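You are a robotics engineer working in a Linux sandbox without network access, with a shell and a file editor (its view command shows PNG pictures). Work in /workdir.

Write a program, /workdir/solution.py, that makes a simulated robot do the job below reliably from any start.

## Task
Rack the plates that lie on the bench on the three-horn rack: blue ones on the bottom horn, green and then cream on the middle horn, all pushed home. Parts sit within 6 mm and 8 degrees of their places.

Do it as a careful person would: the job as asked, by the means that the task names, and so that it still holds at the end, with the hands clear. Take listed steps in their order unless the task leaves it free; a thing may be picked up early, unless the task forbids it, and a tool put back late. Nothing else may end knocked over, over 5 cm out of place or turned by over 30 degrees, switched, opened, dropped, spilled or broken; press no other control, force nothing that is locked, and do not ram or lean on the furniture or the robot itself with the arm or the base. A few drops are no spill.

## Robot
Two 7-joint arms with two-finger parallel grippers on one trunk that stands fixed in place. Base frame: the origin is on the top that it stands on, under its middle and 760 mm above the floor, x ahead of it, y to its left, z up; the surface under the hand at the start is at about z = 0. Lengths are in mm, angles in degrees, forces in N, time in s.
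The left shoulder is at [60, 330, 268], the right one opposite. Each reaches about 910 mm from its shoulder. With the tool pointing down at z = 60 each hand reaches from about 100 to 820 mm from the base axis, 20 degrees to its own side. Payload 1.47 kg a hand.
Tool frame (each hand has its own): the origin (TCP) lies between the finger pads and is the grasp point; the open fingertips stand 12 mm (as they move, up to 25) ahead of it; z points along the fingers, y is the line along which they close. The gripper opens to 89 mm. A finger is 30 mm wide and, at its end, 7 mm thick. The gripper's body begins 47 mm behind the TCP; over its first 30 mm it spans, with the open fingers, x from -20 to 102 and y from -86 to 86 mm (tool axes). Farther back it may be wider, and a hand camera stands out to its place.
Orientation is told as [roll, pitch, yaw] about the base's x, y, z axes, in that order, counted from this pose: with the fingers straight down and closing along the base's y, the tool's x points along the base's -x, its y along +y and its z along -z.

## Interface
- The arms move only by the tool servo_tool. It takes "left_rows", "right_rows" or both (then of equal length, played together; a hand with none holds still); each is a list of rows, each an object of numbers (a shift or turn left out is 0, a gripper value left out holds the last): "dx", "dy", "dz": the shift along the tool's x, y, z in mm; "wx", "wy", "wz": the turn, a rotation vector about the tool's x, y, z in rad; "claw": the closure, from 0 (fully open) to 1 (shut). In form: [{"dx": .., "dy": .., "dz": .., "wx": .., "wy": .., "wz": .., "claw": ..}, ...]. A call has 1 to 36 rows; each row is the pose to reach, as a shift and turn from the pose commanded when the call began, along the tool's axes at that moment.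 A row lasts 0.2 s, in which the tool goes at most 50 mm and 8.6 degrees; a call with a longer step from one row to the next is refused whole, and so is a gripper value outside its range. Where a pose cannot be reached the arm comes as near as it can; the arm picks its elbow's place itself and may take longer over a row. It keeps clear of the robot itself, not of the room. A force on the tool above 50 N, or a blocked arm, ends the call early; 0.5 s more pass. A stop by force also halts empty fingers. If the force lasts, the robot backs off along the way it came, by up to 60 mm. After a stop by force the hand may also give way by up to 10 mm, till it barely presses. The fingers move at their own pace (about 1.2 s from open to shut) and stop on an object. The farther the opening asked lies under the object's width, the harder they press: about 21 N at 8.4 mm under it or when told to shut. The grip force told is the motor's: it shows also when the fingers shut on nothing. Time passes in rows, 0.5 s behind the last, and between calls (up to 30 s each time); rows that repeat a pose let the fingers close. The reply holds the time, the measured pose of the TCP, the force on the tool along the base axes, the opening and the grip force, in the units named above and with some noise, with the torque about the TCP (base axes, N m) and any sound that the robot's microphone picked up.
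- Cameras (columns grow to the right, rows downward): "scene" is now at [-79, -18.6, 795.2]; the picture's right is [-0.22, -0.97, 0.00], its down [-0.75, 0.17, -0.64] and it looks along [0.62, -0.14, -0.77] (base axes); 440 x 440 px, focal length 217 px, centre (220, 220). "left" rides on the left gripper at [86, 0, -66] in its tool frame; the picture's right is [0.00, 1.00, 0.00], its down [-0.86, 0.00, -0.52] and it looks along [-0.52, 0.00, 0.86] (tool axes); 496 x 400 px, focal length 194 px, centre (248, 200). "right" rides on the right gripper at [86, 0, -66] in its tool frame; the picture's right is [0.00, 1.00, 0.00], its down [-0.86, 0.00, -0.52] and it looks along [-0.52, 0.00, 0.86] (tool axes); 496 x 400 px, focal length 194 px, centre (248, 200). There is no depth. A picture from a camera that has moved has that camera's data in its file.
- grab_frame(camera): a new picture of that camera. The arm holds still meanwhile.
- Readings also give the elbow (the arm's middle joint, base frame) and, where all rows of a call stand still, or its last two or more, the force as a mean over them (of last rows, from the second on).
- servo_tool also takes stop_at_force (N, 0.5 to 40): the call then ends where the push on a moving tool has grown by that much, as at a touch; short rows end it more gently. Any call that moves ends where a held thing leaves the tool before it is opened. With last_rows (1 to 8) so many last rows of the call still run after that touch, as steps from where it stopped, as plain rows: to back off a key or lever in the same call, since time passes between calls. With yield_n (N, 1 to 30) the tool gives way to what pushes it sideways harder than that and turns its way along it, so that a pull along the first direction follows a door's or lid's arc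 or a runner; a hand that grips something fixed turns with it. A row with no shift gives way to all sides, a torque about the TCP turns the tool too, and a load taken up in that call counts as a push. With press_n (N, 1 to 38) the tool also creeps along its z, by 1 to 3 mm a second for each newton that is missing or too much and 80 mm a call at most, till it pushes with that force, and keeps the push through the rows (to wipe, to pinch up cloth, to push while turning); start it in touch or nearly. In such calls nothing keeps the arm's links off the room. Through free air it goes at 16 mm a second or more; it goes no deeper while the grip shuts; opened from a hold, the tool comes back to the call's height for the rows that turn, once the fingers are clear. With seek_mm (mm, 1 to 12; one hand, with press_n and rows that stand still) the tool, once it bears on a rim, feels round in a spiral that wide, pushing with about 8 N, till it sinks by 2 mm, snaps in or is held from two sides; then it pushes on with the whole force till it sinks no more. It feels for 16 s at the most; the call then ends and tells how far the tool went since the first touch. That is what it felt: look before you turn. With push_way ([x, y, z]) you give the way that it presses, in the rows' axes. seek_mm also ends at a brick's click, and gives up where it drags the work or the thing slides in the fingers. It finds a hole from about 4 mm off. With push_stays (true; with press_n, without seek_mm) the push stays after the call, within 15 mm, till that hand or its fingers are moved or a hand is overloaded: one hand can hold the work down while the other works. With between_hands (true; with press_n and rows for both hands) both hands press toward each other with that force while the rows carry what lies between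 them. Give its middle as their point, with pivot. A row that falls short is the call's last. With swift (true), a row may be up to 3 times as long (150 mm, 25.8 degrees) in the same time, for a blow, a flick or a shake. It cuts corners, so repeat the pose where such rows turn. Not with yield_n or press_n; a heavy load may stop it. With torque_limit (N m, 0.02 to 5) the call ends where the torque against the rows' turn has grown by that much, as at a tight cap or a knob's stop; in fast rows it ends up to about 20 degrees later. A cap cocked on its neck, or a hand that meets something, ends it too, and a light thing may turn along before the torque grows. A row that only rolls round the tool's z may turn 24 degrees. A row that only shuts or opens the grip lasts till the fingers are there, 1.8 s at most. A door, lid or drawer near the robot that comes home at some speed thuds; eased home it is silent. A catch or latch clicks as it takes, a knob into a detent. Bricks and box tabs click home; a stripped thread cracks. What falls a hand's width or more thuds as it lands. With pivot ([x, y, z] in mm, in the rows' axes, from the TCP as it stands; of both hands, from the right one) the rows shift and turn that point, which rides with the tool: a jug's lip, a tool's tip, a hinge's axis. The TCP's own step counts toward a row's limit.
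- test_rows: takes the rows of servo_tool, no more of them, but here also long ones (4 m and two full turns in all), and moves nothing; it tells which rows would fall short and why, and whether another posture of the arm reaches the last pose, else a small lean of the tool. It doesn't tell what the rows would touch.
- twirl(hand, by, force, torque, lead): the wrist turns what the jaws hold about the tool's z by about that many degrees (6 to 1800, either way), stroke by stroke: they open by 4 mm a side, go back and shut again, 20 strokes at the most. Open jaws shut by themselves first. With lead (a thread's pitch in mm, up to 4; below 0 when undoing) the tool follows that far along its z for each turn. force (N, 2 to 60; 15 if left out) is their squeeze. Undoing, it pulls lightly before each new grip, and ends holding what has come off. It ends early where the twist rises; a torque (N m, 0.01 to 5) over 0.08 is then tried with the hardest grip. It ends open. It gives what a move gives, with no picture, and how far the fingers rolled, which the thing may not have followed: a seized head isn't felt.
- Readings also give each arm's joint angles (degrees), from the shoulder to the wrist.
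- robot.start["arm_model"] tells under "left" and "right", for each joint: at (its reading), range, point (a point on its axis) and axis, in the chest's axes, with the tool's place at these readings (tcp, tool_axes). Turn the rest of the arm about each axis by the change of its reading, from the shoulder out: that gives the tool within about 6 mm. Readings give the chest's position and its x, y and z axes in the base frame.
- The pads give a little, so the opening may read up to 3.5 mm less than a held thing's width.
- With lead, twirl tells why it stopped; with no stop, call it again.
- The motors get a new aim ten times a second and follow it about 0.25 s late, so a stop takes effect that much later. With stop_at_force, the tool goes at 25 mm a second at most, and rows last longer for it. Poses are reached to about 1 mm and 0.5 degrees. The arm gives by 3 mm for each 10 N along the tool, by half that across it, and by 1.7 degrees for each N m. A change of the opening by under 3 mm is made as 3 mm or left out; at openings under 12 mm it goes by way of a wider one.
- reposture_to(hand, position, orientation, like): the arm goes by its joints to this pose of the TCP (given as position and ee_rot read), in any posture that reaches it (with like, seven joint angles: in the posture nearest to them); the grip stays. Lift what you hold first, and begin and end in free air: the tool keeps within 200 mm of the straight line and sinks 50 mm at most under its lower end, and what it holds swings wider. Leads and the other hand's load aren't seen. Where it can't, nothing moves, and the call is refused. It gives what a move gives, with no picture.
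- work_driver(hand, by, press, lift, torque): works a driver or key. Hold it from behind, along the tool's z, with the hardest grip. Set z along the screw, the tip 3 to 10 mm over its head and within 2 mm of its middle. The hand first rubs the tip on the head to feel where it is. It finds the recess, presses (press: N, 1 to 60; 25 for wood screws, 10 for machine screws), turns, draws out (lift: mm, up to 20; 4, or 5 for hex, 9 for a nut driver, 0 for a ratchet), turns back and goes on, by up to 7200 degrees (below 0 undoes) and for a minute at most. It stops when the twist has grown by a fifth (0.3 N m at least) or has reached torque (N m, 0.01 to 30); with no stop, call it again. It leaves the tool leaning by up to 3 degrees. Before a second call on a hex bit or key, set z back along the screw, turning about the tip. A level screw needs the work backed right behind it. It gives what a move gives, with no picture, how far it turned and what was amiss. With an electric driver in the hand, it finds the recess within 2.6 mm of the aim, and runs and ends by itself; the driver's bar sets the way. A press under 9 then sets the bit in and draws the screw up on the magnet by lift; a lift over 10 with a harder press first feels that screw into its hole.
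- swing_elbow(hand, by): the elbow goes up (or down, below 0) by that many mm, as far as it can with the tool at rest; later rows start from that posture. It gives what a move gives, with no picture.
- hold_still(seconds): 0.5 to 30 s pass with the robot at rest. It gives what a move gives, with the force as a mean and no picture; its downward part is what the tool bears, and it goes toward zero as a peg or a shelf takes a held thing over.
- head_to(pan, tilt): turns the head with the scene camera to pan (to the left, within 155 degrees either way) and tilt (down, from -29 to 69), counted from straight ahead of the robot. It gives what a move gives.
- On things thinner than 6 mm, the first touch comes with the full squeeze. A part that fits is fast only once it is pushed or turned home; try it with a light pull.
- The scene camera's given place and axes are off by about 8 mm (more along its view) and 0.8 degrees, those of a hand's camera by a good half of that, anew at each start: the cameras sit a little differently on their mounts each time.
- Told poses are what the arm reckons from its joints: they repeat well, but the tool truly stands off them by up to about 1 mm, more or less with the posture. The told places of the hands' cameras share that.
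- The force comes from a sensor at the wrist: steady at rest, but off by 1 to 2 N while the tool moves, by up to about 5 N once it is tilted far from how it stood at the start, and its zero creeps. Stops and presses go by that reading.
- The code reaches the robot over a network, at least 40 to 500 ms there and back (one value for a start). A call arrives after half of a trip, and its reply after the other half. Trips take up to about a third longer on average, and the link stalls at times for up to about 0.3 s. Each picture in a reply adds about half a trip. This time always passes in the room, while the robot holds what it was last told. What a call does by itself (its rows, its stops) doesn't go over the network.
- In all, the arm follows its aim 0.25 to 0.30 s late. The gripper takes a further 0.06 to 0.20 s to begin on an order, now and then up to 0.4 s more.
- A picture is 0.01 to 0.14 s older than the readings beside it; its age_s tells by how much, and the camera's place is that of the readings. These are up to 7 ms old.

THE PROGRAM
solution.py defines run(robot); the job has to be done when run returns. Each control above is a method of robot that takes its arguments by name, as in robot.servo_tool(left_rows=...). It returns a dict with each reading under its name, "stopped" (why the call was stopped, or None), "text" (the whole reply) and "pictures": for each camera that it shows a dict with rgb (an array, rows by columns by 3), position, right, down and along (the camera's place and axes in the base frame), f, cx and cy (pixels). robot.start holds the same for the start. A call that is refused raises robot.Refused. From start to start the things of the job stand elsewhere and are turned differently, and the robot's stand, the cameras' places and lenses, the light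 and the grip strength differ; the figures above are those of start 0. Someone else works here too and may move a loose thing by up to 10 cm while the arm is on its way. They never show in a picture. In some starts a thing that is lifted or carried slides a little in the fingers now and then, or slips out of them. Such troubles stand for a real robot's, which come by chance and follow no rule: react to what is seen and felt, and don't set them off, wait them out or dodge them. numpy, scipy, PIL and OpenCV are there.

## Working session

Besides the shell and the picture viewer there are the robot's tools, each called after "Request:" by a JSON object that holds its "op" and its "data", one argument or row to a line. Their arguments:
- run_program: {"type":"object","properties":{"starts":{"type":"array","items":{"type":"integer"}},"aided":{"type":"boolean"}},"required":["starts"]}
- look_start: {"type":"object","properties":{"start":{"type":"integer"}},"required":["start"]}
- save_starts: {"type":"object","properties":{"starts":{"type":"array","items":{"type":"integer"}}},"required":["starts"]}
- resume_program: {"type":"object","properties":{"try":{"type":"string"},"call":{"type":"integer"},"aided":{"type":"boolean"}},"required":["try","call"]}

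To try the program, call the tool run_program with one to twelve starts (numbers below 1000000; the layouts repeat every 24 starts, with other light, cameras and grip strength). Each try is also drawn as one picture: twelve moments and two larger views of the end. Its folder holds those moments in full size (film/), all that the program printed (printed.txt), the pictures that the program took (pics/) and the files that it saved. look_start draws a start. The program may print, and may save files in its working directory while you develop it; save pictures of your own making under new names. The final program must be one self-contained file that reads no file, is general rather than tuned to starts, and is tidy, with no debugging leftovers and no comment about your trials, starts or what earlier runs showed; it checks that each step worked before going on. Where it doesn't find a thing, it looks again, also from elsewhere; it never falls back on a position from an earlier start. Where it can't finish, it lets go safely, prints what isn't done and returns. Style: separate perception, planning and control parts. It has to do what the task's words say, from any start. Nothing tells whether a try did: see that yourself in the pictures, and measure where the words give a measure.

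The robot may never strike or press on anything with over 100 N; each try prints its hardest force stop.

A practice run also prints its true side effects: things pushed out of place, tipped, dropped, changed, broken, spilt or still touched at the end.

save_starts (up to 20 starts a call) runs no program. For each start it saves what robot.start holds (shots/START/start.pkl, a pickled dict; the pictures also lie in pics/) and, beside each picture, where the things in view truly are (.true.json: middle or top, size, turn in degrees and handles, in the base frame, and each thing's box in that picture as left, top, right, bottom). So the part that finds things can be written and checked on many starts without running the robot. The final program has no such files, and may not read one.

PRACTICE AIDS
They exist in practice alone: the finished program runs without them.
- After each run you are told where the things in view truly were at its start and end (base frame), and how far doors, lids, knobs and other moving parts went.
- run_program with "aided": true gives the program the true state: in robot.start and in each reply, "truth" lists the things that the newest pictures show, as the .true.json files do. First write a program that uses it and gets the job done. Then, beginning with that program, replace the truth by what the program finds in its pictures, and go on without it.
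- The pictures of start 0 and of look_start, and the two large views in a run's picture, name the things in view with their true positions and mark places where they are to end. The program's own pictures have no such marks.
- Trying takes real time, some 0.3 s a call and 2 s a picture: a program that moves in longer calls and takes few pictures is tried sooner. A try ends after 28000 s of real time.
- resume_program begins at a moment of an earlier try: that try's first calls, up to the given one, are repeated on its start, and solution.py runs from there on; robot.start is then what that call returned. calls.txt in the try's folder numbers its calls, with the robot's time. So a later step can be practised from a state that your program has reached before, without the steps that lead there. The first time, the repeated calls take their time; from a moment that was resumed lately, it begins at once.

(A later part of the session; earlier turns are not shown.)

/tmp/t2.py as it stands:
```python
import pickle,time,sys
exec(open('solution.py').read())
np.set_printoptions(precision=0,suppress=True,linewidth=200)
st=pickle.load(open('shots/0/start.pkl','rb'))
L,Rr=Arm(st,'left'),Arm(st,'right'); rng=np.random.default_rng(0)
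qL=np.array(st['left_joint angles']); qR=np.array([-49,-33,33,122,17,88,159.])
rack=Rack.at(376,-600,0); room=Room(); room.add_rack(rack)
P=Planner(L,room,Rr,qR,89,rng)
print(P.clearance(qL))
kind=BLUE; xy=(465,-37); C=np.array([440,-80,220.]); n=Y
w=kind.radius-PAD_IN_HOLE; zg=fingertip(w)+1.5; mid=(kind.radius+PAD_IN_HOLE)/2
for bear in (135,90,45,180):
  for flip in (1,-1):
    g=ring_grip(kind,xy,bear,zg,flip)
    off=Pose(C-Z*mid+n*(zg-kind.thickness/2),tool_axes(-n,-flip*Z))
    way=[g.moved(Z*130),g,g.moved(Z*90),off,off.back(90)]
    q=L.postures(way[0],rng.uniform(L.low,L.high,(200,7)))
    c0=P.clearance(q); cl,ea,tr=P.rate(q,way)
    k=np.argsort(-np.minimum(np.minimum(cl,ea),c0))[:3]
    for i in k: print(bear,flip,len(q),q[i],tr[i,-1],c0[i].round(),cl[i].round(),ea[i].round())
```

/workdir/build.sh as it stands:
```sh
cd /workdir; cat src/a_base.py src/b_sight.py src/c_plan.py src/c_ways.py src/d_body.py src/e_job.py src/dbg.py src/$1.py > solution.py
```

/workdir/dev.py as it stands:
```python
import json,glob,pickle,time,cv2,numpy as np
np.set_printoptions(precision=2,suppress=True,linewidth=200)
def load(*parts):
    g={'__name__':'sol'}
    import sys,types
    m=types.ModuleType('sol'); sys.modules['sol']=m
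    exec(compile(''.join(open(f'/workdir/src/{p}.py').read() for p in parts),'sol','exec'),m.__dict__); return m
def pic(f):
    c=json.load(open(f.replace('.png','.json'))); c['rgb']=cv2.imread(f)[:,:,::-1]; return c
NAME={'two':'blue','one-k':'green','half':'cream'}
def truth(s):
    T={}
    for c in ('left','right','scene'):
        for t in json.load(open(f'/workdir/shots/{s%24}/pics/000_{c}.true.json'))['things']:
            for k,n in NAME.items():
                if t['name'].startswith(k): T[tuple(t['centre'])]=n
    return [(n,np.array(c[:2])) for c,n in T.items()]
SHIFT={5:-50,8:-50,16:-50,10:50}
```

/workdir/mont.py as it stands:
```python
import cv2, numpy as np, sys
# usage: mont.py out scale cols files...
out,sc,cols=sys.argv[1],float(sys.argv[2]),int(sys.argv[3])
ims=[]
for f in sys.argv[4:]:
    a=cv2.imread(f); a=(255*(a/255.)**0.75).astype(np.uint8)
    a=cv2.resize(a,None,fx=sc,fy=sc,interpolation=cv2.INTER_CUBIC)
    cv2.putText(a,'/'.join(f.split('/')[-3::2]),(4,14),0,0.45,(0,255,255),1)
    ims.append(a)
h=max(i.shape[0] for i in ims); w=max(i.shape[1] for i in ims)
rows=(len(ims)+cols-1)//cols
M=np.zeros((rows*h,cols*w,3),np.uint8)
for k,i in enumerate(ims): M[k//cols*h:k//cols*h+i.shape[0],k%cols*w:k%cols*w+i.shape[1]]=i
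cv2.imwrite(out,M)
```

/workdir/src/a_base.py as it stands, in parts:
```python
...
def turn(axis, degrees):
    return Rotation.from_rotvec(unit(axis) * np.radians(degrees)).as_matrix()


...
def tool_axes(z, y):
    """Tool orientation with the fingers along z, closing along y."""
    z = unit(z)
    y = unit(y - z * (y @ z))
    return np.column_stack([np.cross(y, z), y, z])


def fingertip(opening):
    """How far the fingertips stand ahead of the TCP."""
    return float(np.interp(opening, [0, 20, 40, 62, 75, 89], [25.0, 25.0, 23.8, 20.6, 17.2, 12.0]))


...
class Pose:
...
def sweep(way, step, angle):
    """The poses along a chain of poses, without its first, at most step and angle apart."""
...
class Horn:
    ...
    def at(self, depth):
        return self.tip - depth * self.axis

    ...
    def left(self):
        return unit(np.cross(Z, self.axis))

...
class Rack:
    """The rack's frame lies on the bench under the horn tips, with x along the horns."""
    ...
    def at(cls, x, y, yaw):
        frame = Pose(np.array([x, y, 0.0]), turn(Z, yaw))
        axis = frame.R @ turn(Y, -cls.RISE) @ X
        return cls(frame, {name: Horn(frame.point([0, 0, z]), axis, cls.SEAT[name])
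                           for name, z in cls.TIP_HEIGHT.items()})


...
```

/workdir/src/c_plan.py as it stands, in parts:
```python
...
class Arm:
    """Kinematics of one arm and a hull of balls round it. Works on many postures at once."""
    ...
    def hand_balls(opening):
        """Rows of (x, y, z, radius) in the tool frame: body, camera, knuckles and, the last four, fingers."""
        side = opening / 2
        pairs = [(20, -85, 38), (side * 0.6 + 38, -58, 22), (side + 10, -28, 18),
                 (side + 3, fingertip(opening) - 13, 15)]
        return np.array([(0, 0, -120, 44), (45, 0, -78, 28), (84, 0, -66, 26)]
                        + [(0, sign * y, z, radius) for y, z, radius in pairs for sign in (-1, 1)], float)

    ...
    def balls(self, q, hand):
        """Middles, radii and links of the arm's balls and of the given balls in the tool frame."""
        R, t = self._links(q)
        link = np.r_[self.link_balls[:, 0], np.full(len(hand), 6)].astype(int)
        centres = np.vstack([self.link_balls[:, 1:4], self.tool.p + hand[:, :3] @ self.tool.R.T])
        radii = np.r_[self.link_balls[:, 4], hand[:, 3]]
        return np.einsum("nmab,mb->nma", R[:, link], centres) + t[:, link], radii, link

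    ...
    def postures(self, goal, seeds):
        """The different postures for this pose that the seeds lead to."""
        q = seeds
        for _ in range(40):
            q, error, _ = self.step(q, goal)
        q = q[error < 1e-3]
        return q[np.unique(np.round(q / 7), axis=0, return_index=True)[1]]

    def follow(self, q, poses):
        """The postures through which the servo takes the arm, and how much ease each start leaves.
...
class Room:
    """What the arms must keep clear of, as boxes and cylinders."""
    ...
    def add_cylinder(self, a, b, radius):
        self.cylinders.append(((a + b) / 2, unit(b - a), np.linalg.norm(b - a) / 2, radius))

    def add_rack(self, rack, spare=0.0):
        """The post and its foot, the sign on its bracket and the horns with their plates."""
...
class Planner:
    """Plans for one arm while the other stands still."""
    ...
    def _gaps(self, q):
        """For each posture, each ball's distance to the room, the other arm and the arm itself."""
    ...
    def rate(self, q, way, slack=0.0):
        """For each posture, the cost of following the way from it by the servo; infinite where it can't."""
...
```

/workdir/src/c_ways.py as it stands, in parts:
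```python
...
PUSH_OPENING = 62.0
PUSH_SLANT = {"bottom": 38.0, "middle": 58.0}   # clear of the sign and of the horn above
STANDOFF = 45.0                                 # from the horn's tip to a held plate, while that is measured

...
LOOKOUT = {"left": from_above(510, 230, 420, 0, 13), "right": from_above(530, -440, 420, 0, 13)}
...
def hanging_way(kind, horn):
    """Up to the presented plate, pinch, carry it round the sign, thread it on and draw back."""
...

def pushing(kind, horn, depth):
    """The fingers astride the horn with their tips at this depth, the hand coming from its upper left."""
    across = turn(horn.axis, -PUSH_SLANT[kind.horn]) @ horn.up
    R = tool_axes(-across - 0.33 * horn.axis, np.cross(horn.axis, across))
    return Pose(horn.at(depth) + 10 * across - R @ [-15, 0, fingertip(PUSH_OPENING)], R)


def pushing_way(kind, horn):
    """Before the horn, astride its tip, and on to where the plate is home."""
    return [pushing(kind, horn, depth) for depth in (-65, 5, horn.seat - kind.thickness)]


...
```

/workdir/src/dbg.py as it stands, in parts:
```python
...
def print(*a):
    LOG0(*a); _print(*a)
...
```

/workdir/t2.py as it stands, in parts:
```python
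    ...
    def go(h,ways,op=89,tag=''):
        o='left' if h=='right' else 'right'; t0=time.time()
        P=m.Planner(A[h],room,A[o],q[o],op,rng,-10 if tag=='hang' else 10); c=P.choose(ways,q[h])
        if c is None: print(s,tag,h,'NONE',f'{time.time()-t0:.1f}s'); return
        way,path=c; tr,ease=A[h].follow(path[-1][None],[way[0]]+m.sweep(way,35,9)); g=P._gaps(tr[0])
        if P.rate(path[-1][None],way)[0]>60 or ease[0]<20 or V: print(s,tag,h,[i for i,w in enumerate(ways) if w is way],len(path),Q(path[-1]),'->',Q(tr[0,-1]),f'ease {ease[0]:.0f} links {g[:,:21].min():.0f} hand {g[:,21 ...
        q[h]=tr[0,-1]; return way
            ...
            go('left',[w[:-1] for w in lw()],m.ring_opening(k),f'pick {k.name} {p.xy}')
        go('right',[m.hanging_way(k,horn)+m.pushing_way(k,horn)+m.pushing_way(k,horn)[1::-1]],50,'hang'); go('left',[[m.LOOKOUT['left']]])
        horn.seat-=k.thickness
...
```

```bash
cd /workdir && cat > t3.py <<'E'
from dev import *
m=load('a_base','b_sight','c_plan','c_ways')
from itertools import product
Q=lambda q:np.round(q).astype(int).tolist()
st=pickle.load(open('shots/0/start.pkl','rb')); A={h:m.Arm(st,h) for h in('left','right')}
ql=np.array([25, 25, -1, 131, 112, 81, -67.])
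def pushing(horn,depth,slant,lean):
    across = m.turn(horn.axis, -slant) @ horn.up
    R = m.tool_axes(-across - lean * horn.axis, np.cross(horn.axis, across))
    return m.Pose(horn.at(depth) + 10 * across - R @ [-15, 0, m.fingertip(62)], R)
k=m.BLUE
res={}
for x in (326,376,426):
    rack=m.Rack.at(x,-600,0); room=m.Room(); room.add_rack(rack); P=m.Planner(A['right'],room,A['left'],ql,50,np.random.default_rng(0),-10)
    P2=m.Planner(A['right'],room,A['left'],ql,62,np.random.default_rng(0),-10)
    h=rack.horns[k.horn]; way=m.hanging_way(k,h)
    seeds=np.array([0,0,0,110,0,60,-100])+P.rng.uniform(-1,1,(200,7))*[90,40,70,30,60,40,60]
    q=A['right'].postures(way[0],seeds); q=q[(np.abs(q[:,2])<100)&(q[:,3]>60)&(np.abs(q[:,4])<100)&(q[:,1]<0)]
    qq=np.array([q[np.abs(q[:,0]-q1).argmin()] for q1 in (25,35,45)])
    tr,e=A['right'].follow(qq,m.sweep(way,35,9)); print(x,'hang',P._gaps(tr.reshape(-1,7)).reshape(3,-1,32)[:,:,:21].min((1,2)).round(),e.round()); q0=tr[:,-1]
    for s0,s1,lean,d0 in product((45,52,58,65),(36,42,48),(0.25,0.33,0.42),(-35,)):
        w=[way[-1],pushing(h,d0,s0,lean),pushing(h,5,s0,lean),pushing(h,h.seat-19,s1,lean)]
        tr,e=A['right'].follow(q0,m.sweep(w,15,5)); g=P2._gaps(tr.reshape(-1,7)).reshape(3,-1,32).min(1)
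        res.setdefault((s0,s1,lean,d0),[]).append(' '.join(f'{g[i,:21].min():.0f}({g[i,:21].argmin()})/{g[i,21:-4].min():.0f}/e{e[i]:.0f}' for i in range(2)))
for k,v in res.items(): print(k,' | '.join(v))
E
python3 t3.py
```

```text
326 hang [34. 34. 26.] [16. 17. 18.]
376 hang [34. 30. 24.] [24. 25. 26.]
426 hang [21. 24. 26.] [33. 34. 35.]
(45, 36, 0.25, -35) 20(16)/20/e13 14(16)/20/e15 | 6(9)/20/e22 10(9)/20/e23 | -14(9)/20/e31 4(9)/20/e32
(45, 36, 0.33, -35) 30(16)/12/e17 20(9)/12/e18 | -6(9)/12/e26 6(9)/12/e27 | -18(9)/12/e35 2(9)/12/e36
(45, 36, 0.42, -35) 10(9)/4/e20 12(9)/4/e22 | -15(9)/4/e30 2(9)/4/e30 | -19(9)/4/e39 2(9)/4/e40
(45, 42, 0.25, -35) 27(20)/20/e11 27(20)/20/e13 | 6(9)/20/e20 10(9)/20/e22 | -14(9)/20/e30 4(9)/20/e31
(45, 42, 0.33, -35) 28(20)/12/e15 20(9)/12/e16 | -6(9)/12/e24 6(9)/12/e25 | -18(9)/12/e34 2(9)/12/e34
(45, 42, 0.42, -35) 10(9)/4/e18 12(9)/4/e20 | -15(9)/4/e28 2(9)/4/e29 | -19(9)/4/e38 2(9)/4/e38
(45, 48, 0.25, -35) 14(20)/20/e9 14(20)/20/e11 | 6(9)/20/e19 10(9)/20/e20 | -14(9)/20/e29 4(9)/20/e30
(45, 48, 0.33, -35) 14(20)/12/e13 14(20)/12/e15 | -6(9)/12/e23 6(9)/12/e24 | -18(9)/12/e33 2(9)/12/e34
(45, 48, 0.42, -35) 10(9)/4/e17 12(9)/4/e18 | -15(9)/4/e27 2(9)/4/e28 | -19(9)/4/e37 2(9)/4/e38
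(52, 36, 0.25, -35) 20(16)/20/e13 14(16)/20/e15 | 5(9)/20/e22 13(16)/20/e23 | -8(9)/20/e31 12(9)/20/e32
(52, 36, 0.33, -35) 28(9)/12/e17 23(9)/12/e18 | -4(9)/12/e26 12(9)/12/e27 | -10(9)/12/e35 11(9)/12/e36
(52, 36, 0.42, -35) 6(9)/4/e20 16(9)/4/e22 | -11(9)/4/e29 9(9)/4/e30 | -10(9)/4/e39 9(9)/4/e40
(52, 42, 0.25, -35) 17(20)/20/e11 17(20)/20/e13 | 5(9)/20/e20 16(9)/20/e22 | -8(9)/20/e30 12(9)/20/e31
(52, 42, 0.33, -35) 21(20)/12/e15 21(20)/12/e16 | -4(9)/12/e24 12(9)/12/e25 | -10(9)/12/e34 11(9)/12/e34
(52, 42, 0.42, -35) 6(9)/4/e18 16(9)/4/e20 | -11(9)/4/e28 9(9)/4/e29 | -10(9)/4/e38 10(9)/4/e38
(52, 48, 0.25, -35) 8(20)/20/e9 8(20)/20/e11 | 5(9)/20/e19 8(20)/20/e20 | -8(9)/20/e29 8(20)/20/e30
(52, 48, 0.33, -35) 10(20)/12/e13 10(20)/12/e15 | -4(9)/12/e23 10(20)/12/e24 | -10(9)/12/e33 10(20)/12/e34
(52, 48, 0.42, -35) 6(9)/4/e17 14(20)/4/e18 | -11(9)/4/e27 9(9)/4/e28 | -10(9)/4/e37 11(9)/4/e38
(58, 36, 0.25, -35) 14(20)/20/e13 14(20)/20/e15 | 4(9)/20/e22 13(16)/20/e23 | -1(9)/20/e31 14(16)/20/e32
(58, 36, 0.33, -35) 18(9)/12/e17 22(20)/12/e18 | -2(9)/12/e26 17(9)/12/e27 | -2(9)/12/e35 17(9)/12/e36
(58, 36, 0.42, -35) 3(9)/4/e20 21(9)/4/e22 | -5(9)/4/e29 16(9)/4/e30 | -5(9)/4/e39 13(9)/4/e40
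(58, 42, 0.25, -35) 9(20)/20/e11 9(20)/20/e13 | 4(9)/20/e20 9(20)/20/e22 | -1(9)/20/e30 9(20)/20/e31
(58, 42, 0.33, -35) 14(20)/12/e15 14(20)/12/e16 | -2(9)/12/e24 14(20)/12/e25 | -2(9)/12/e34 14(20)/12/e34
(58, 42, 0.42, -35) 3(9)/4/e18 20(20)/4/e20 | -5(9)/4/e28 16(9)/4/e29 | -4(9)/4/e38 14(9)/4/e38
(58, 48, 0.25, -35) 0(20)/16/e9 0(20)/16/e11 | 0(20)/16/e19 0(20)/16/e20 | -1(9)/16/e29 0(20)/16/e30
(58, 48, 0.33, -35) 5(20)/12/e13 5(20)/12/e15 | -2(9)/12/e23 5(20)/12/e24 | -2(9)/12/e33 5(20)/12/e34
(58, 48, 0.42, -35) 3(9)/4/e17 10(20)/4/e18 | -5(9)/4/e27 10(20)/4/e28 | -3(9)/4/e37 10(20)/4/e38
(65, 36, 0.25, -35) 4(20)/18/e6 4(20)/18/e15 | 4(20)/18/e22 4(20)/18/e23 | 4(20)/18/e31 4(20)/18/e32
(65, 36, 0.33, -35) 1(8)/12/e17 13(20)/12/e18 | 5(9)/12/e25 13(20)/12/e27 | 5(9)/12/e35 13(20)/12/e36
(65, 36, 0.42, -35) -6(7)/4/e20 21(20)/4/e22 | 4(9)/4/e29 21(20)/4/e30 | -2(9)/4/e39 16(9)/4/e40
(65, 42, 0.25, -35) -1(20)/14/e6 -1(20)/14/e13 | -1(20)/14/e20 -1(20)/14/e22 | -1(20)/14/e30 -1(20)/14/e31
(65, 42, 0.33, -35) 1(8)/12/e14 6(20)/12/e16 | 5(9)/12/e24 6(20)/12/e25 | 5(9)/12/e34 6(20)/12/e34
(65, 42, 0.42, -35) -6(7)/4/e18 14(20)/4/e20 | 4(9)/4/e28 14(20)/4/e29 | 0(9)/4/e38 14(20)/4/e38
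(65, 48, 0.25, -35) -8(20)/11/e6 -8(20)/11/e11 | -8(20)/11/e19 -8(20)/11/e20 | -8(20)/11/e29 -8(20)/11/e30
(65, 48, 0.33, -35) -2(20)/12/e13 -2(20)/12/e15 | -2(20)/12/e23 -2(20)/12/e24 | -2(20)/12/e33 -2(20)/12/e34
(65, 48, 0.42, -35) -6(7)/4/e17 6(20)/4/e18 | 4(9)/4/e27 6(20)/4/e28 | 2(9)/4/e37 6(20)/4/e38
```

```bash
cd /workdir && cat > t3.py <<'E'
from dev import *
m=load('a_base','b_sight','c_plan','c_ways')
from itertools import product
Q=lambda q:np.round(q).astype(int).tolist()
st=pickle.load(open('shots/0/start.pkl','rb')); A={h:m.Arm(st,h) for h in('left','right')}
ql=np.array([25, 25, -1, 131, 112, 81, -67.])
def pushing(horn,depth,slant,lean):
    across = m.turn(horn.axis, -slant) @ horn.up
    R = m.tool_axes(-across - lean * horn.axis, np.cross(horn.axis, across))
    return m.Pose(horn.at(depth) + 10 * across - R @ [-15, 0, m.fingertip(62)], R)
k=m.BLUE
for x in (326,376,426):
    rack=m.Rack.at(x,-600,0); room=m.Room(); room.add_rack(rack)
    P=m.Planner(A['right'],room,A['left'],ql,62,np.random.default_rng(0),-10)
    h=rack.horns[k.horn]
    for s0,s1,lean in ((38,38,.33),(52,40,.33)):
        w=[pushing(h,-35,s0,lean),pushing(h,5,s0,lean),pushing(h,h.seat-19,s1,lean)]
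        seeds=np.array([0,0,0,110,0,60,0])+P.rng.uniform(-1,1,(600,7))*[150,40,100,30,100,40,170]
        q=A['right'].postures(w[0],seeds); q=q[(np.abs(q[:,2])<110)&(q[:,3]>60)&(np.abs(q[:,4])<100)]
        q=q[np.unique(np.c_[np.round(q[:,0]/15),np.sign(q[:,1])],axis=0,return_index=True)[1]]
        tr,e=A['right'].follow(q,[w[0]]+m.sweep(w,15,5)); g=P._gaps(tr.reshape(-1,7)).reshape(len(q),-1,32).min(1)
        print(x,s0,s1,lean)
        for i in range(len(q)):
            if g[i,:21].min()>5: print('   ',Q(q[i]),Q(tr[i,-1]),f'{g[i,:21].min():.0f}({g[i,:21].argmin()}) e{e[i]:.0f}')
E
python3 t3.py
```

```text
326 38 38 0.33
    [-123, -116, 70, 133, 70, 91, -70] [-107, -116, 78, 160, 69, 83, -81] 17(0) e-1
    [-112, -74, 82, 137, 40, 58, -50] [-96, -77, 74, 164, 42, 50, -61] 18(7) e17
    [-96, -18, 73, 138, -29, 52, 3] [-71, -43, 41, 166, -20, 41, -16] 25(0) e15
    [-82, -10, 61, 137, -39, 57, 10] [-67, -40, 35, 166, -26, 43, -11] 34(0) e15
    [-64, -6, 44, 137, -43, 59, 13] [-59, -37, 27, 165, -34, 46, -5] 29(9) e16
    [-46, -5, 26, 137, -45, 61, 14] [-47, -34, 15, 164, -43, 50, 1] 20(9) e17
    [-33, -5, 13, 136, -46, 62, 15] [-37, -33, 5, 163, -48, 54, 6] 15(9) e18
    [-21, -4, 2, 136, -46, 62, 15] [-27, -33, -5, 163, -53, 58, 9] 11(9) e18
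    [60, 109, -107, 134, 66, 84, -68] [74, 114, -102, 160, 68, 81, -80] 23(14) e4
    [73, 47, -98, 140, 9, 47, -27] [95, 56, -120, 167, 10, 40, -37] 13(5) e14
    [87, 16, -109, 138, -32, 53, 5] [110, 42, -140, 166, -21, 42, -15] 41(16) e15
326 52 40 0.33
    [-110, -116, 81, 137, 65, 76, -57] [-102, -110, 80, 162, 66, 75, -77] 12(17) e-1
    [-91, -6, 77, 139, -55, 64, 31] [-63, -39, 32, 166, -32, 44, -5] 24(20) e15
    [-82, -3, 68, 139, -57, 66, 32] [-61, -38, 31, 166, -33, 44, -4] 24(20) e15
    [-65, -2, 51, 138, -58, 67, 33] [-56, -36, 25, 166, -38, 47, 0] 24(20) e15
    [-50, -1, 37, 138, -58, 68, 33] [-48, -34, 17, 165, -44, 50, 4] 24(20) e16
    [-35, -1, 22, 138, -58, 68, 33] [-37, -33, 7, 164, -49, 54, 8] 23(9) e17
    [-18, -1, 5, 138, -58, 68, 33] [-23, -33, -7, 163, -55, 60, 13] 22(9) e18
    [-5, -1, -8, 138, -59, 69, 33] [-12, -34, -17, 163, -59, 65, 16] 21(9) e18
    [73, 90, -93, 140, 46, 56, -44] [84, 83, -103, 164, 48, 53, -63] 13(17) e17
    [86, 7, -101, 139, -54, 63, 30] [117, 39, -147, 166, -32, 44, -5] 24(20) e14
376 38 38 0.33
    [-129, -116, 67, 123, 71, 94, -66] [-111, -116, 76, 152, 69, 85, -77] 13(14) e-1
    [-123, -101, 75, 124, 61, 81, -61] [-109, -106, 78, 152, 64, 76, -74] 29(17) e10
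    [-4, 4, -14, 126, -44, 64, 15] [-8, -22, -17, 154, -55, 63, 16] 7(9) e27
    [8, 4, -25, 127, -43, 63, 15] [2, -24, -27, 153, -58, 66, 18] 7(9) e28
    [27, 6, -46, 127, -41, 62, 13] [20, -29, -42, 153, -63, 74, 22] 5(9) e28
376 52 40 0.33
    [-123, -20, 107, 130, -41, 57, 22] [-70, -30, 43, 158, -31, 45, 0] 24(20) e-1
    [-112, -77, 90, 131, 31, 52, -32] [-98, -68, 77, 157, 33, 46, -48] 18(17) e24
    [-32, 8, 22, 128, -59, 73, 34] [-37, -22, 11, 156, -48, 55, 13] 9(9) e25
    [-21, 7, 10, 128, -58, 71, 33] [-26, -21, 1, 155, -52, 58, 15] 15(9) e26
    [-7, 7, -4, 128, -56, 70, 32] [-13, -22, -12, 155, -55, 62, 18] 20(9) e26
    [8, 8, -20, 128, -55, 68, 31] [2, -24, -26, 154, -59, 67, 21] 18(9) e27
    [27, 9, -39, 129, -53, 66, 30] [20, -28, -41, 153, -64, 74, 25] 13(9) e28
    [58, 21, -74, 130, -40, 56, 21] [110, 30, -137, 158, -31, 45, 0] 24(20) e-1
    [68, 59, -88, 133, 8, 46, -15] [89, 52, -112, 159, 9, 40, -30] 24(20) e22
426 38 38 0.33
    [-134, -112, 66, 113, 70, 94, -61] [-117, -116, 74, 143, 70, 88, -73] 8(14) e-1
    [-126, -88, 81, 115, 52, 74, -52] [-110, -91, 80, 145, 56, 67, -64] 35(17) e25
    [-4, 13, -12, 116, -41, 66, 14] [-7, -12, -15, 145, -51, 62, 17] 10(9) e36
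    [10, 14, -27, 116, -38, 64, 12] [9, -14, -30, 145, -54, 65, 19] 20(9) e36
    [24, 16, -43, 117, -33, 62, 8] [25, -17, -45, 144, -57, 69, 22] 24(15) e37
    [38, 21, -59, 117, -26, 58, 3] [42, -24, -59, 144, -63, 76, 26] 10(9) e29
    [54, 45, -81, 118, 6, 54, -20] [82, 45, -106, 149, 4, 43, -24] 42(20) e32
426 52 40 0.33
    [-125, -116, 72, 116, 65, 83, -50] [-113, -112, 77, 144, 67, 81, -70] 12(17) e-1
    [-19, 16, 10, 117, -57, 75, 32] [-26, -12, 4, 146, -50, 60, 18] 12(9) e35
    [-6, 15, -4, 117, -55, 72, 30] [-12, -12, -9, 146, -52, 62, 19] 21(9) e35
    [9, 16, -21, 118, -51, 69, 28] [5, -13, -26, 145, -55, 64, 21] 24(20) e36
    [26, 19, -39, 118, -46, 65, 25] [24, -16, -44, 145, -58, 69, 24] 24(20) e36
    [38, 23, -53, 119, -40, 61, 21] [40, -22, -57, 144, -63, 75, 27] 18(9) e37
    [55, 40, -74, 121, -19, 52, 6] [91, 30, -115, 149, -22, 44, -3] 24(20) e32
```

```bash
cd /workdir && cat > t5.py <<'E'
from dev import *
m=load('a_base','b_sight','c_plan','c_ways')
st=pickle.load(open('shots/0/start.pkl','rb')); A=m.Arm(st,'right')
c,r,l=A.balls(np.array([-7, 7, -4, 128, -56, 70, 32.]),m.Arm.hand_balls(62))
for i in range(21): print(i,c[0,i].round(),r[i])
print(A.low,A.high)
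E
python3 t5.py; python3 mont.py /tmp/a.png 1.5 3 runs/012_start0/pics/0{02,04}_scene.png runs/012_start0/pics/0{67,71,74,78}_right.png
```

```text
0 [  69. -261.  268.] 62.0
1 [  82. -262.  377.] 62.0
2 [  75. -332.  387.] 58.0
3 [  83. -333.  457.] 54.0
4 [ 117. -339.  524.] 54.0
5 [ 149. -330.  552.] 58.0
6 [ 140. -379.  553.] 54.0
7 [ 132. -421.  553.] 58.0
8 [ 184. -433.  554.] 52.0
9 [ 238. -438.  555.] 58.0
10 [ 246. -394.  555.] 54.0
11 [ 254. -357.  555.] 56.0
12 [ 289. -372.  517.] 50.0
13 [ 324. -379.  482.] 48.0
14 [ 362. -395.  459.] 48.0
15 [ 419. -429.  444.] 42.0
16 [ 460. -434.  394.] 48.0
17 [ 432. -395.  358.] 50.0
18 [ 502. -391.  327.] 50.0
19 [ 489. -428.  296.] 47.0
20 [ 475. -466.  266.] 45.0
[-175. -116. -175.   -3. -175.  -95. -175.] [175. 118. 175. 181. 175. 178. 175.]
```

View /tmp/a.png

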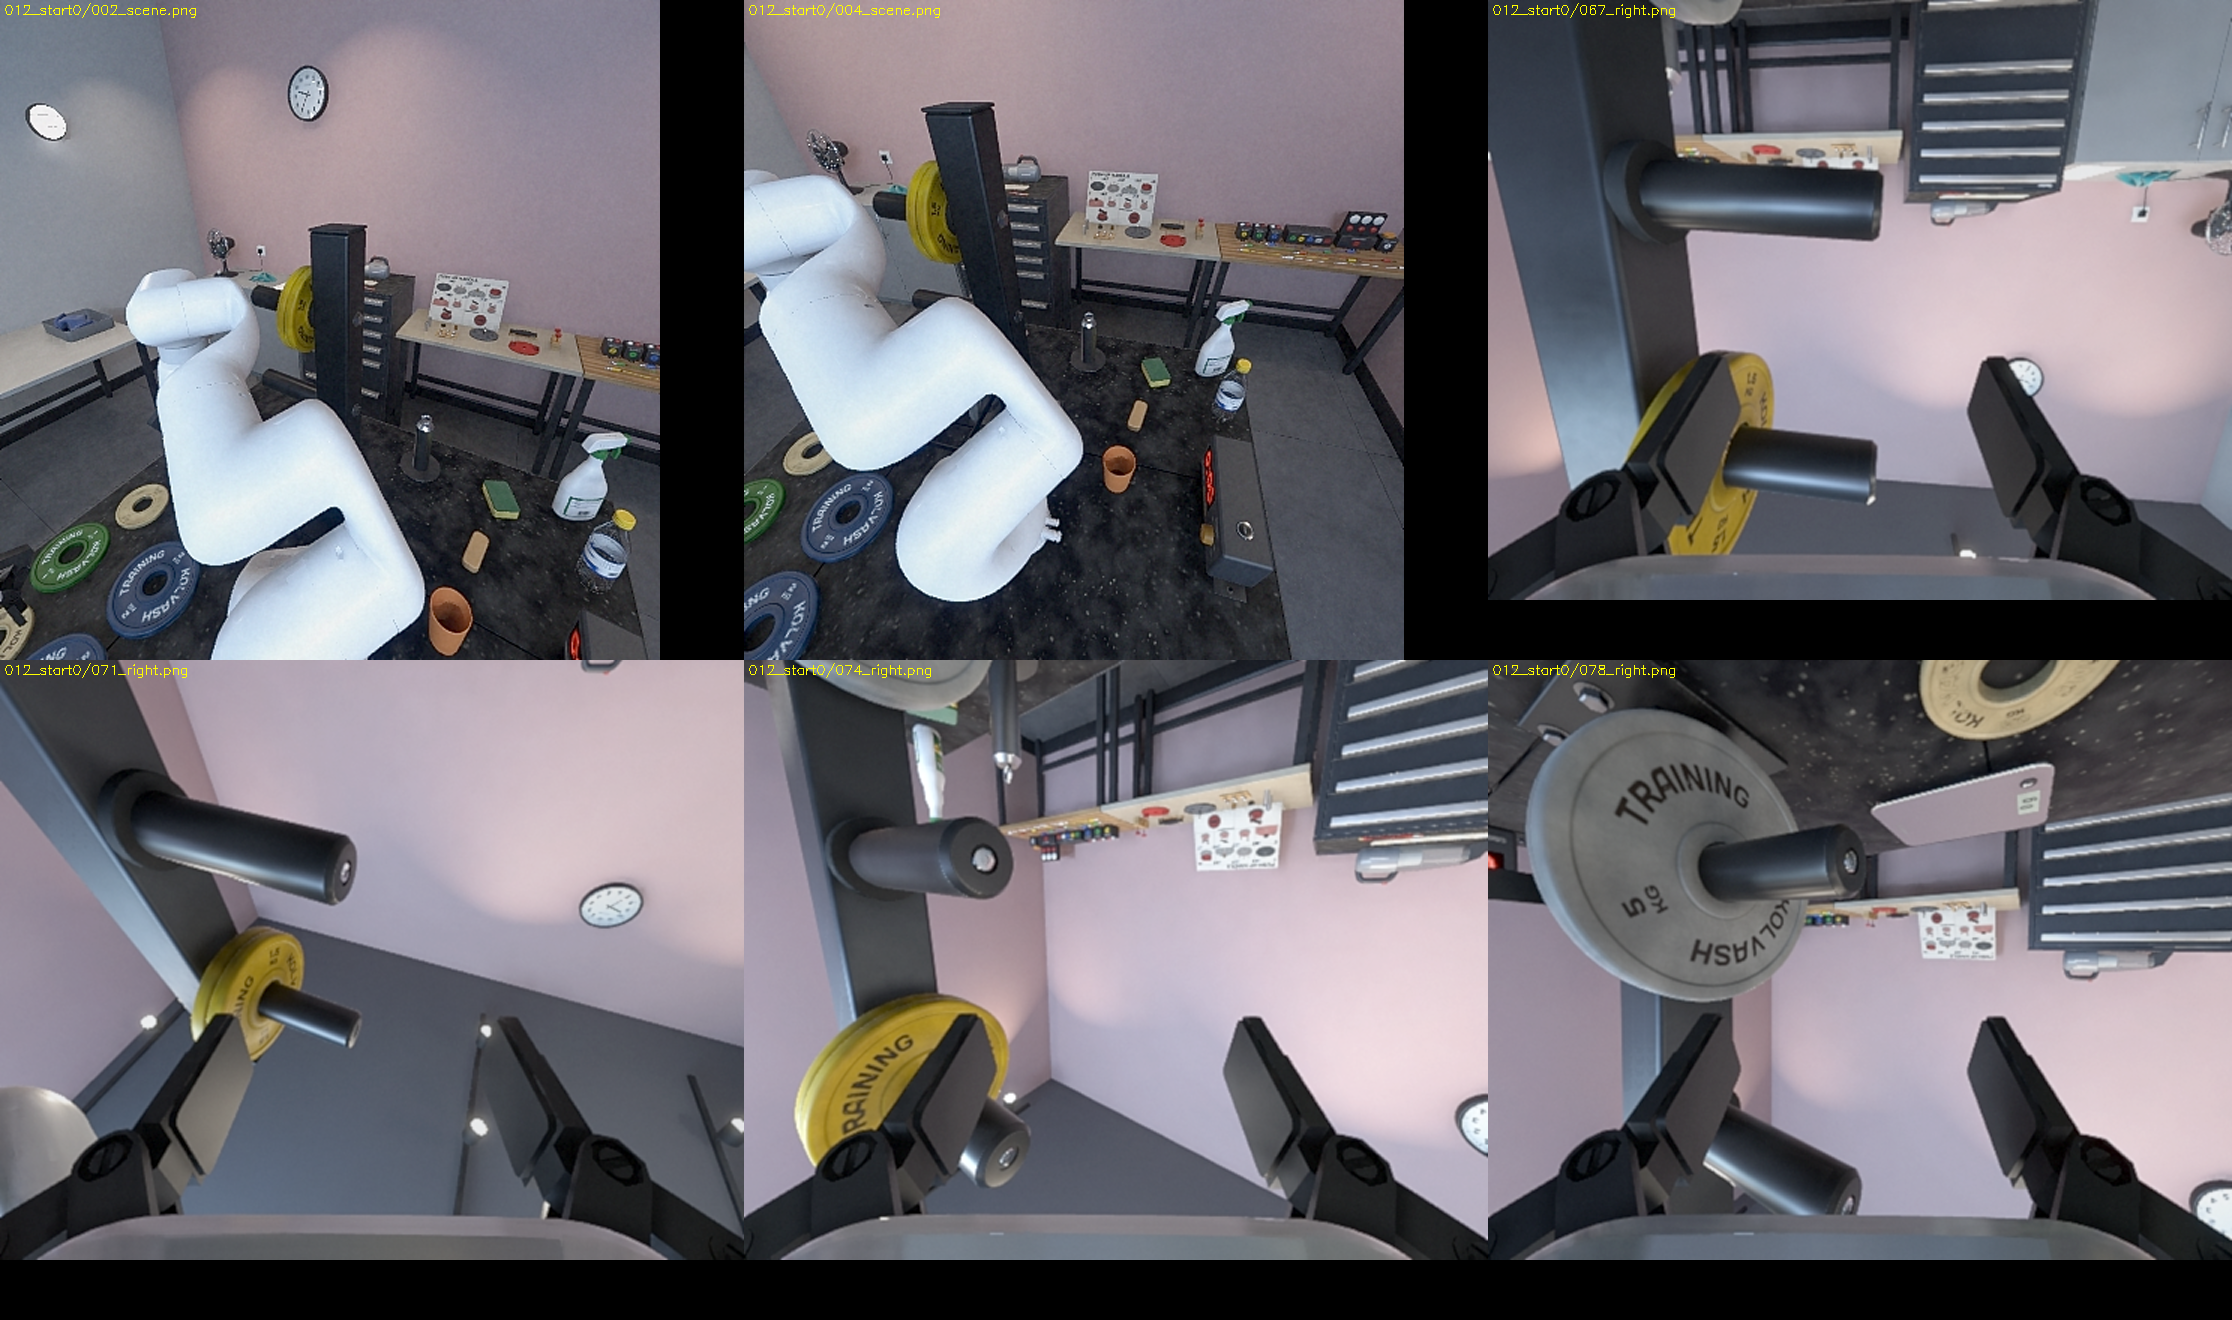

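```bash
cd /workdir && cat > t3.py <<'E'
from dev import *
m=load('a_base','b_sight','c_plan','c_ways')
from itertools import product
Q=lambda q:np.round(q).astype(int).tolist()
st=pickle.load(open('shots/0/start.pkl','rb')); A={h:m.Arm(st,h) for h in('left','right')}
ql=np.array([25, 25, -1, 131, 112, 81, -67.])
def pushing(horn,depth,slant,lean,side):
    across = m.turn(horn.axis, -slant) @ horn.up
    R = m.tool_axes(-across - np.tan(np.radians(lean)) * horn.axis, side*np.cross(horn.axis, across))
    return m.Pose(horn.at(depth) + 10 * across - R @ [-15*side, 0, m.fingertip(62)], R)
k=m.BLUE
for s0,s1,lean,side in [(52,40,18,1),(56,40,18,1),(52,36,22,1),(56,40,24,1),(56,44,30,1),(60,48,35,1),(50,50,45,1),(60,60,45,1),(50,50,45,-1),(60,60,45,-1),(70,60,50,-1),(40,40,50,-1)]:
  line=f'{s0} {s1} {lean} {side}: '
  for x in (326,376,426):
    rack=m.Rack.at(x,-600,0); room=m.Room(); room.add_rack(rack)
    P=m.Planner(A['right'],room,A['left'],ql,62,np.random.default_rng(0),-10)
    h=rack.horns[k.horn]
    w=[pushing(h,-45,s0,lean,side),pushing(h,5,s0,lean,side),pushing(h,h.seat-19,s1,lean,side)]
    seeds=np.array([0,0,0,110,0,60,0])+P.rng.uniform(-1,1,(300,7))*[70,40,70,30,100,40,170]
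    q=A['right'].postures(w[0],seeds); q=q[(np.abs(q[:,2])<90)&(q[:,3]>60)&(np.abs(q[:,4])<140)&(np.abs(q[:,0])<70)]
    if not len(q): line+='none | '; continue
    tr,e=A['right'].follow(q,[w[0]]+m.sweep(w,15,5)); g=P._gaps(tr.reshape(-1,7)).reshape(len(q),-1,32).min(1)
    i=np.minimum(g[:,:21].min(1),2*e).argmax()
    line+=f'{Q(q[i])} {g[i,:21].min():.0f}({g[i,:21].argmin()}) h{g[i,21:-4].min():.0f} e{e[i]:.0f} | '
  print(line)
E
python3 t3.py
```

```text
52 40 18 1: [19, 33, -30, 111, 138, -60, -151] 22(16) h13 e24 | [62, 34, -80, 130, -26, 50, 11] 24(20) h13 e22 | [49, 34, -67, 118, -27, 55, 12] 24(20) h13 e23 | 
56 40 18 1: [-47, 2, 37, 137, -62, 72, 38] 19(20) h13 e16 | [62, 36, -79, 130, -28, 51, 15] 19(20) h13 e23 | [50, 37, -67, 119, -28, 55, 15] 19(20) h13 e26 | 
52 36 22 1: [70, 34, -88, 136, -25, 51, 10] 35(20) h5 e19 | [57, 35, -76, 126, -24, 55, 10] 35(20) h5 e27 | [45, 37, -64, 114, -24, 60, 10] 35(20) h5 e18 | 
56 40 24 1: [69, 54, -87, 136, -5, 49, -2] 27(20) h2 e18 | [56, 39, -73, 124, -24, 57, 12] 27(20) h2 e28 | [45, 40, -63, 112, -24, 62, 13] 27(20) h2 e20 | 
56 44 30 1: [64, 57, -84, 130, -2, 57, -5] 28(20) h-6 e22 | [51, 44, -71, 118, -18, 64, 8] 28(20) h-6 e32 | [40, 45, -60, 105, -20, 70, 10] 28(20) h-6 e19 | 
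60 48 35 1: [57, 50, -76, 125, -14, 64, 8] 24(19) h-8 e25 | [45, 45, -64, 112, -21, 71, 13] 24(19) h-8 e29 | [35, 49, -56, 99, -21, 77, 13] 24(19) h-8 e32 | 
50 50 45 1: [40, 41, -64, 113, -17, 78, 4] 44(20) h-15 e29 | [30, 44, -54, 100, -17, 84, 5] 44(20) h-15 e36 | [24, 52, -51, 85, -13, 90, 1] 44(20) h-15 e46 | 
60 60 45 1: [38, 40, -57, 113, -25, 80, 18] 33(20) h-15 e21 | [29, 45, -50, 100, -24, 85, 16] 33(20) h-15 e45 | [18, 49, -38, 85, -27, 93, 17] 33(20) h-15 e48 | 
50 50 45 -1: [51, 85, -90, 112, 25, 81, 149] 21(17) h6 e26 | [12, 34, -30, 98, -31, 90, -165] 21(9) h6 e10 | [2, 42, -18, 83, -34, 98, -165] 23(9) h6 e10 | 
60 60 45 -1: [33, 36, -51, 113, -29, 82, -159] 33(20) h6 e16 | [19, 39, -36, 99, -32, 89, -158] 33(20) h6 e17 | [8, 45, -23, 84, -36, 98, -158] 33(20) h6 e17 | 
70 60 50 -1: [27, 41, -44, 107, -31, 90, -150] 43(20) h7 e25 | [17, 46, -34, 93, -33, 97, -150] 43(20) h7 e25 | [10, 54, -28, 76, -34, 104, -153] 43(20) h7 e22 | 
40 40 50 -1: [43, 67, -81, 106, 12, 84, 153] 43(20) h7 e22 | [36, 70, -78, 92, 13, 91, 154] 43(20) h7 e21 | [27, 73, -76, 75, 14, 99, 156] 43(20) h7 e19 | 
```

```bash
cd /workdir && python3 - <<'E'
import re
p='src/c_ways.py'; s=open(p).read()
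s=s.replace('''PUSH_SLANT = {"bottom": 38.0, "middle": 58.0}   # clear of the sign and of the horn above
''','''PUSH_SLANT = {"bottom": (52, 37), "middle": (58, 58)}      # at the tip and at the post; clear of sign and horns
''')
s=s.replace('''def pushing(kind, horn, depth):
    """The fingers astride the horn with their tips at this depth, the hand coming from its upper left."""
    across = turn(horn.axis, -PUSH_SLANT[kind.horn]) @ horn.up
    R = tool_axes(-across - 0.33 * horn.axis, np.cross(horn.axis, across))''','''def pushing(kind, horn, depth):
    """The fingers astride the horn with their tips at this depth, the hand coming from its upper left."""
    across = turn(horn.axis, -np.interp(depth, [5, 105], PUSH_SLANT[kind.horn])) @ horn.up
    R = tool_axes(-across - 0.35 * horn.axis, np.cross(horn.axis, across))''')
s=s.replace("for depth in (-65, 5, horn.seat - kind.thickness)]","for depth in (-45, 5, horn.seat - kind.thickness)]")
open(p,'w').write(s)
p='t2.py'; s=open(p).read()
s=s.replace("""go('right',[m.hanging_way(k,horn)+m.pushing_way(k,horn)+m.pushing_way(k,horn)[1::-1]],50,'hang'); go('left',[[m.LOOKOUT['left']]])""",
"""go('right',[m.hanging_way(k,horn)],50,'hang'); room.add_cylinder(horn.at(15),horn.at(horn.seat),k.radius); go('right',[m.pushing_way(k,horn)+m.pushing_way(k,horn)[1::-1]],62,'push'); go('left',[[m.LOOKOUT['left']]])""")
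s=s.replace("-10 if tag=='hang' else 10","-10 if tag=='hang' else -1e3 if tag=='push' else 10")
s=s.replace("if P.rate(path[-1][None],way)[0]>60 or ease[0]<20 or V","if g[:,:21].min()<25 or ease[0]<20 or V")
open(p,'w').write(s)
E
time python3 t2.py v 0 2>&1 | cut -c1-170 | grep -v '^0  ' | head -60
```

```text
0 look left [0] 2 [33, -13, -16, 102, -7, 78, 18] -> [33, -13, -16, 102, -7, 78, 18] ease 55 links 133 hand 205 cost 0 0.1s
0 look right [0] 2 [-50, -9, 31, 98, 9, 78, -19] -> [-50, -9, 31, 98, 9, 78, -19] ease 49 links 58 hand 153 cost 0 0.0s
0 cal left [0] 2 [32, 15, -11, 104, 3, 62, 90] -> [1, -12, 12, 102, 0, 77, 12] ease 39 links 132 hand 146 cost 0 0.3s
0 cal right [0] 3 [8, 11, -9, 108, 2, 61, -71] -> [32, -11, -41, 98, -5, 78, -9] ease 38 links 26 hand 67 cost 39 0.2s
0 middle right [0] 2 [26, -25, -5, 125, -68, 111, -71] -> [26, -25, -5, 125, -68, 111, -71] ease 56 links 86 hand 117 cost 0 0.0s
0 middle right [0] 2 [26, 14, -12, 119, -77, 124, -49] -> [26, 14, -12, 119, -77, 124, -49] ease 54 links 99 hand 88 cost 1 0.0s
0 middle right [0] 2 [12, 23, -19, 73, -59, 116, -75] -> [12, 23, -19, 73, -59, 116, -75] ease 46 links 72 hand 138 cost 0 0.0s
0 bottom right [0] 2 [15, 8, -15, 117, -48, 94, -46] -> [15, 8, -15, 117, -48, 94, -46] ease 64 links 63 hand 45 cost 0 0.0s
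0 bottom right [0] 2 [8, 24, -20, 97, -46, 91, -55] -> [8, 24, -20, 97, -46, 91, -55] ease 58 links 60 hand 127 cost 0 0.0s
0 bottom right [0] 2 [15, 20, -44, 95, -25, 84, -68] -> [15, 20, -44, 95, -25, 84, -68] ease 48 links 27 hand 56 cost 38 0.0s
0 pick blue [465. -37.] left [5] 2 [21, 13, 16, 115, -4, 52, 10] -> [-10, 30, 36, 130, 104, 66, -71] ease 41 links 92 hand 35 cost 4 1.8s
0 hang right [0] 2 [30, -43, 20, 143, -25, 49, -119] -> [-27, -25, 14, 142, -45, 58, -79] ease 25 links 34 hand 3 cost 61 0.2s
0 push right [0] 3 [-3, 10, -8, 125, -55, 71, 31] -> [-4, 10, -7, 125, -55, 71, 31] ease 28 links 21 hand -37 cost 114 0.2s
0 pick blue [ 460. -251.] left [3] 2 [47, 38, 12, 77, -8, 66, 59] -> [-8, 30, 34, 130, 105, 67, -71] ease 39 links 92 hand 35 cost 3 0.8s
0 hang right [0] 2 [27, -44, 22, 143, -23, 48, -121] -> [-32, -26, 19, 142, -43, 56, -80] ease 24 links 35 hand 3 cost 61 0.2s
0 push right [0] 3 [-8, 10, -3, 125, -55, 72, 31] -> [-9, 10, -2, 125, -56, 72, 32] ease 31 links 20 hand -27 cost 101 0.1s
   track [ 475. -482.] [ 476 -320] [ 460 -190] 2.1s
0 slide right [4] 3 [-2, 1, -7, 128, -15, 58, 33] -> [11, 0, 8, 137, 0, 42, 52] ease 40 links 21 hand 33 cost 43 0.5s
0 pick blue [ 460 -190] left [5] 2 [40, 31, 11, 88, -7, 61, 22] -> [-1, 27, 26, 130, 107, 71, -70] ease 43 links 92 hand 35 cost 4 1.4s
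0 hang right [0] 2 [29, -43, 21, 143, -24, 49, -120] -> [-29, -26, 16, 142, -44, 57, -79] ease 25 links 35 hand 3 cost 60 0.2s
0 push right [0] 3 [-8, 10, -3, 125, -55, 71, 31] -> [-8, 10, -3, 125, -56, 72, 32] ease 34 links 20 hand -26 cost 101 0.1s
0 pick green [478. 193.] left [1] 2 [1, 3, 10, 127, -1, 50, -49] -> [-11, 28, 35, 131, 104, 67, -70] ease 42 links 100 hand 39 cost 4 3.0s
0 hang right [0] 2 [21, -46, 27, 146, -17, 45, -124] -> [-44, -27, 25, 108, -30, 79, -107] ease 32 links 34 hand 14 cost 45 0.2s
0 push right [0] 3 [-38, -4, 31, 107, -55, 94, 10] -> [-41, -4, 34, 107, -54, 94, 10] ease 39 links 41 hand -32 cost 76 0.2s
0 pick green [661. 170.] left [7] 2 [7, 25, 5, 96, -2, 59, 12] -> [-10, 28, 35, 131, 104, 68, -70] ease 42 links 100 hand 39 cost 3 3.1s
0 hang right [0] 2 [20, -46, 28, 146, -15, 44, -126] -> [-48, -28, 28, 108, -29, 78, -108] ease 32 links 35 hand 14 cost 45 0.2s
0 push right [0] 3 [-36, -4, 29, 107, -55, 94, 10] -> [-39, -4, 32, 107, -55, 94, 10] ease 41 links 41 hand -25 cost 68 0.2s
   track [ 705. -191.] [ 560 -200] [ 490 -160] 2.1s
0 slide right [5] 3 [-6, 43, 24, 71, -17, 69, -84] -> [-12, 8, 34, 129, -7, 44, -76] ease 37 links 70 hand 43 cost 0 0.6s
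0 pick green [ 490 -160] left [5] 2 [32, 32, 17, 88, -10, 62, 21] -> [-10, 28, 35, 131, 104, 67, -70] ease 42 links 100 hand 39 cost 3 2.2s
0 hang right [0] 2 [21, -46, 28, 146, -17, 45, -125] -> [-45, -27, 26, 108, -30, 79, -107] ease 32 links 34 hand 14 cost 45 0.2s
0 push right [0] 3 [-37, -4, 30, 107, -55, 94, 10] -> [-39, -4, 32, 107, -55, 94, 10] ease 44 links 41 hand -25 cost 68 0.2s
   track [ 682. -543.] [ 532 -480] [ 460 -190] 2.2s
0 slide right [5] 3 [3, 43, -22, 70, 3, 73, 17] -> [38, 0, -19, 137, 0, 42, 51] ease 36 links 42 hand 18 cost 24 0.5s
0 pick green [ 460 -190] left [5] 2 [37, 32, 16, 87, -10, 62, 25] -> [-7, 27, 32, 131, 105, 69, -70] ease 42 links 100 hand 39 cost 3 1.6s
0 hang right [0] 2 [25, -44, 24, 146, -21, 46, -121] -> [-36, -25, 20, 107, -34, 81, -104] ease 33 links 32 hand 14 cost 45 0.2s
0 push right [0] 3 [-38, -4, 31, 107, -55, 94, 10] -> [-40, -4, 33, 107, -54, 94, 10] ease 46 links 41 hand -21 cost 65 0.1s
0 pick cream [657. -22.] left [3] 2 [23, 39, 8, 74, -5, 67, 31] -> [-9, 26, 33, 131, 104, 69, -69] ease 35 links 106 hand 40 cost 3 1.4s
0 hang right [0] 2 [16, -48, 32, 147, -11, 43, -129] -> [-56, -31, 32, 110, -24, 76, -111] ease 30 links 36 hand 6 cost 55 0.2s
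0 push right [0] 3 [-36, -4, 29, 107, -55, 94, 10] -> [-38, -4, 31, 107, -55, 94, 10] ease 48 links 50 hand -4 cost 34 0.2s
   track [ 680. -360.] [ 644 -320] [ 490 -160] 2.1s
0 slide right [3] 3 [-4, 31, -2, 86, 1, 62, -94] -> [19, 7, 2, 129, 0, 43, -65] ease 47 links 56 hand 43 cost 0 0.6s
0 pick cream [ 490 -160] left [5] 2 [35, 32, 14, 87, -8, 62, 21] -> [-4, 25, 28, 131, 105, 71, -69] ease 43 links 106 hand 40 cost 4 2.3s
0 hang right [0] 2 [22, -45, 27, 147, -18, 44, -123] -> [-43, -27, 25, 109, -31, 79, -106] ease 32 links 32 hand 3 cost 58 0.2s
0 push right [0] 3 [-40, -4, 33, 107, -54, 94, 10] -> [-42, -4, 35, 107, -54, 94, 10] ease 50 links 51 hand 1 cost 29 0.2s
   track [ 468. -677.] [ 504 -640] [ 460 -190] 2.0s
0 slide right [5] 3 [30, 29, -57, 113, -7, 56, 14] -> [63, 0, -43, 137, 0, 42, 54] ease 40 links 47 hand 17 cost 26 0.5s
0 pick cream [ 460 -190] left [5] 2 [42, 32, 10, 86, -6, 63, 23] -> [3, 24, 21, 132, 107, 74, -68] ease 44 links 106 hand 40 cost 4 2.2s
0 hang right [0] 2 [11, -50, 35, 147, -5, 42, -133] -> [-63, -33, 36, 110, -19, 74, -115] ease 31 links 40 hand 3 cost 54 0.2s
0 push right [0] 3 [-43, -4, 36, 107, -54, 94, 10] -> [-45, -4, 38, 107, -54, 93, 10] ease 49 links 53 hand 1 cost 30 0.2s
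   track [ 676. -754.] [ 616 -600] [ 460 -190] 2.0s
0 slide right NONE 0.4s
0 pick cream [ 460 -190] left [7] 2 [47, 29, 6, 89, -4, 61, 54] -> [1, 24, 23, 132, 106, 73, -68] ease 44 links 106 hand 40 cost 4 2.3s
0 hang right [0] 2 [9, -52, 37, 147, -1, 42, -136] -> [-68, -34, 40, 108, -17, 73, -116] ease 31 links 43 hand 3 cost 50 0.2s
0 push right [0] 3 [-39, -4, 32, 107, -54, 94, 10] -> [-41, -4, 34, 107, -54, 94, 10] ease 51 links 51 hand 4 cost 26 0.1s
real	0m44.315s
user	0m43.576s
sys	0m0.419s
```

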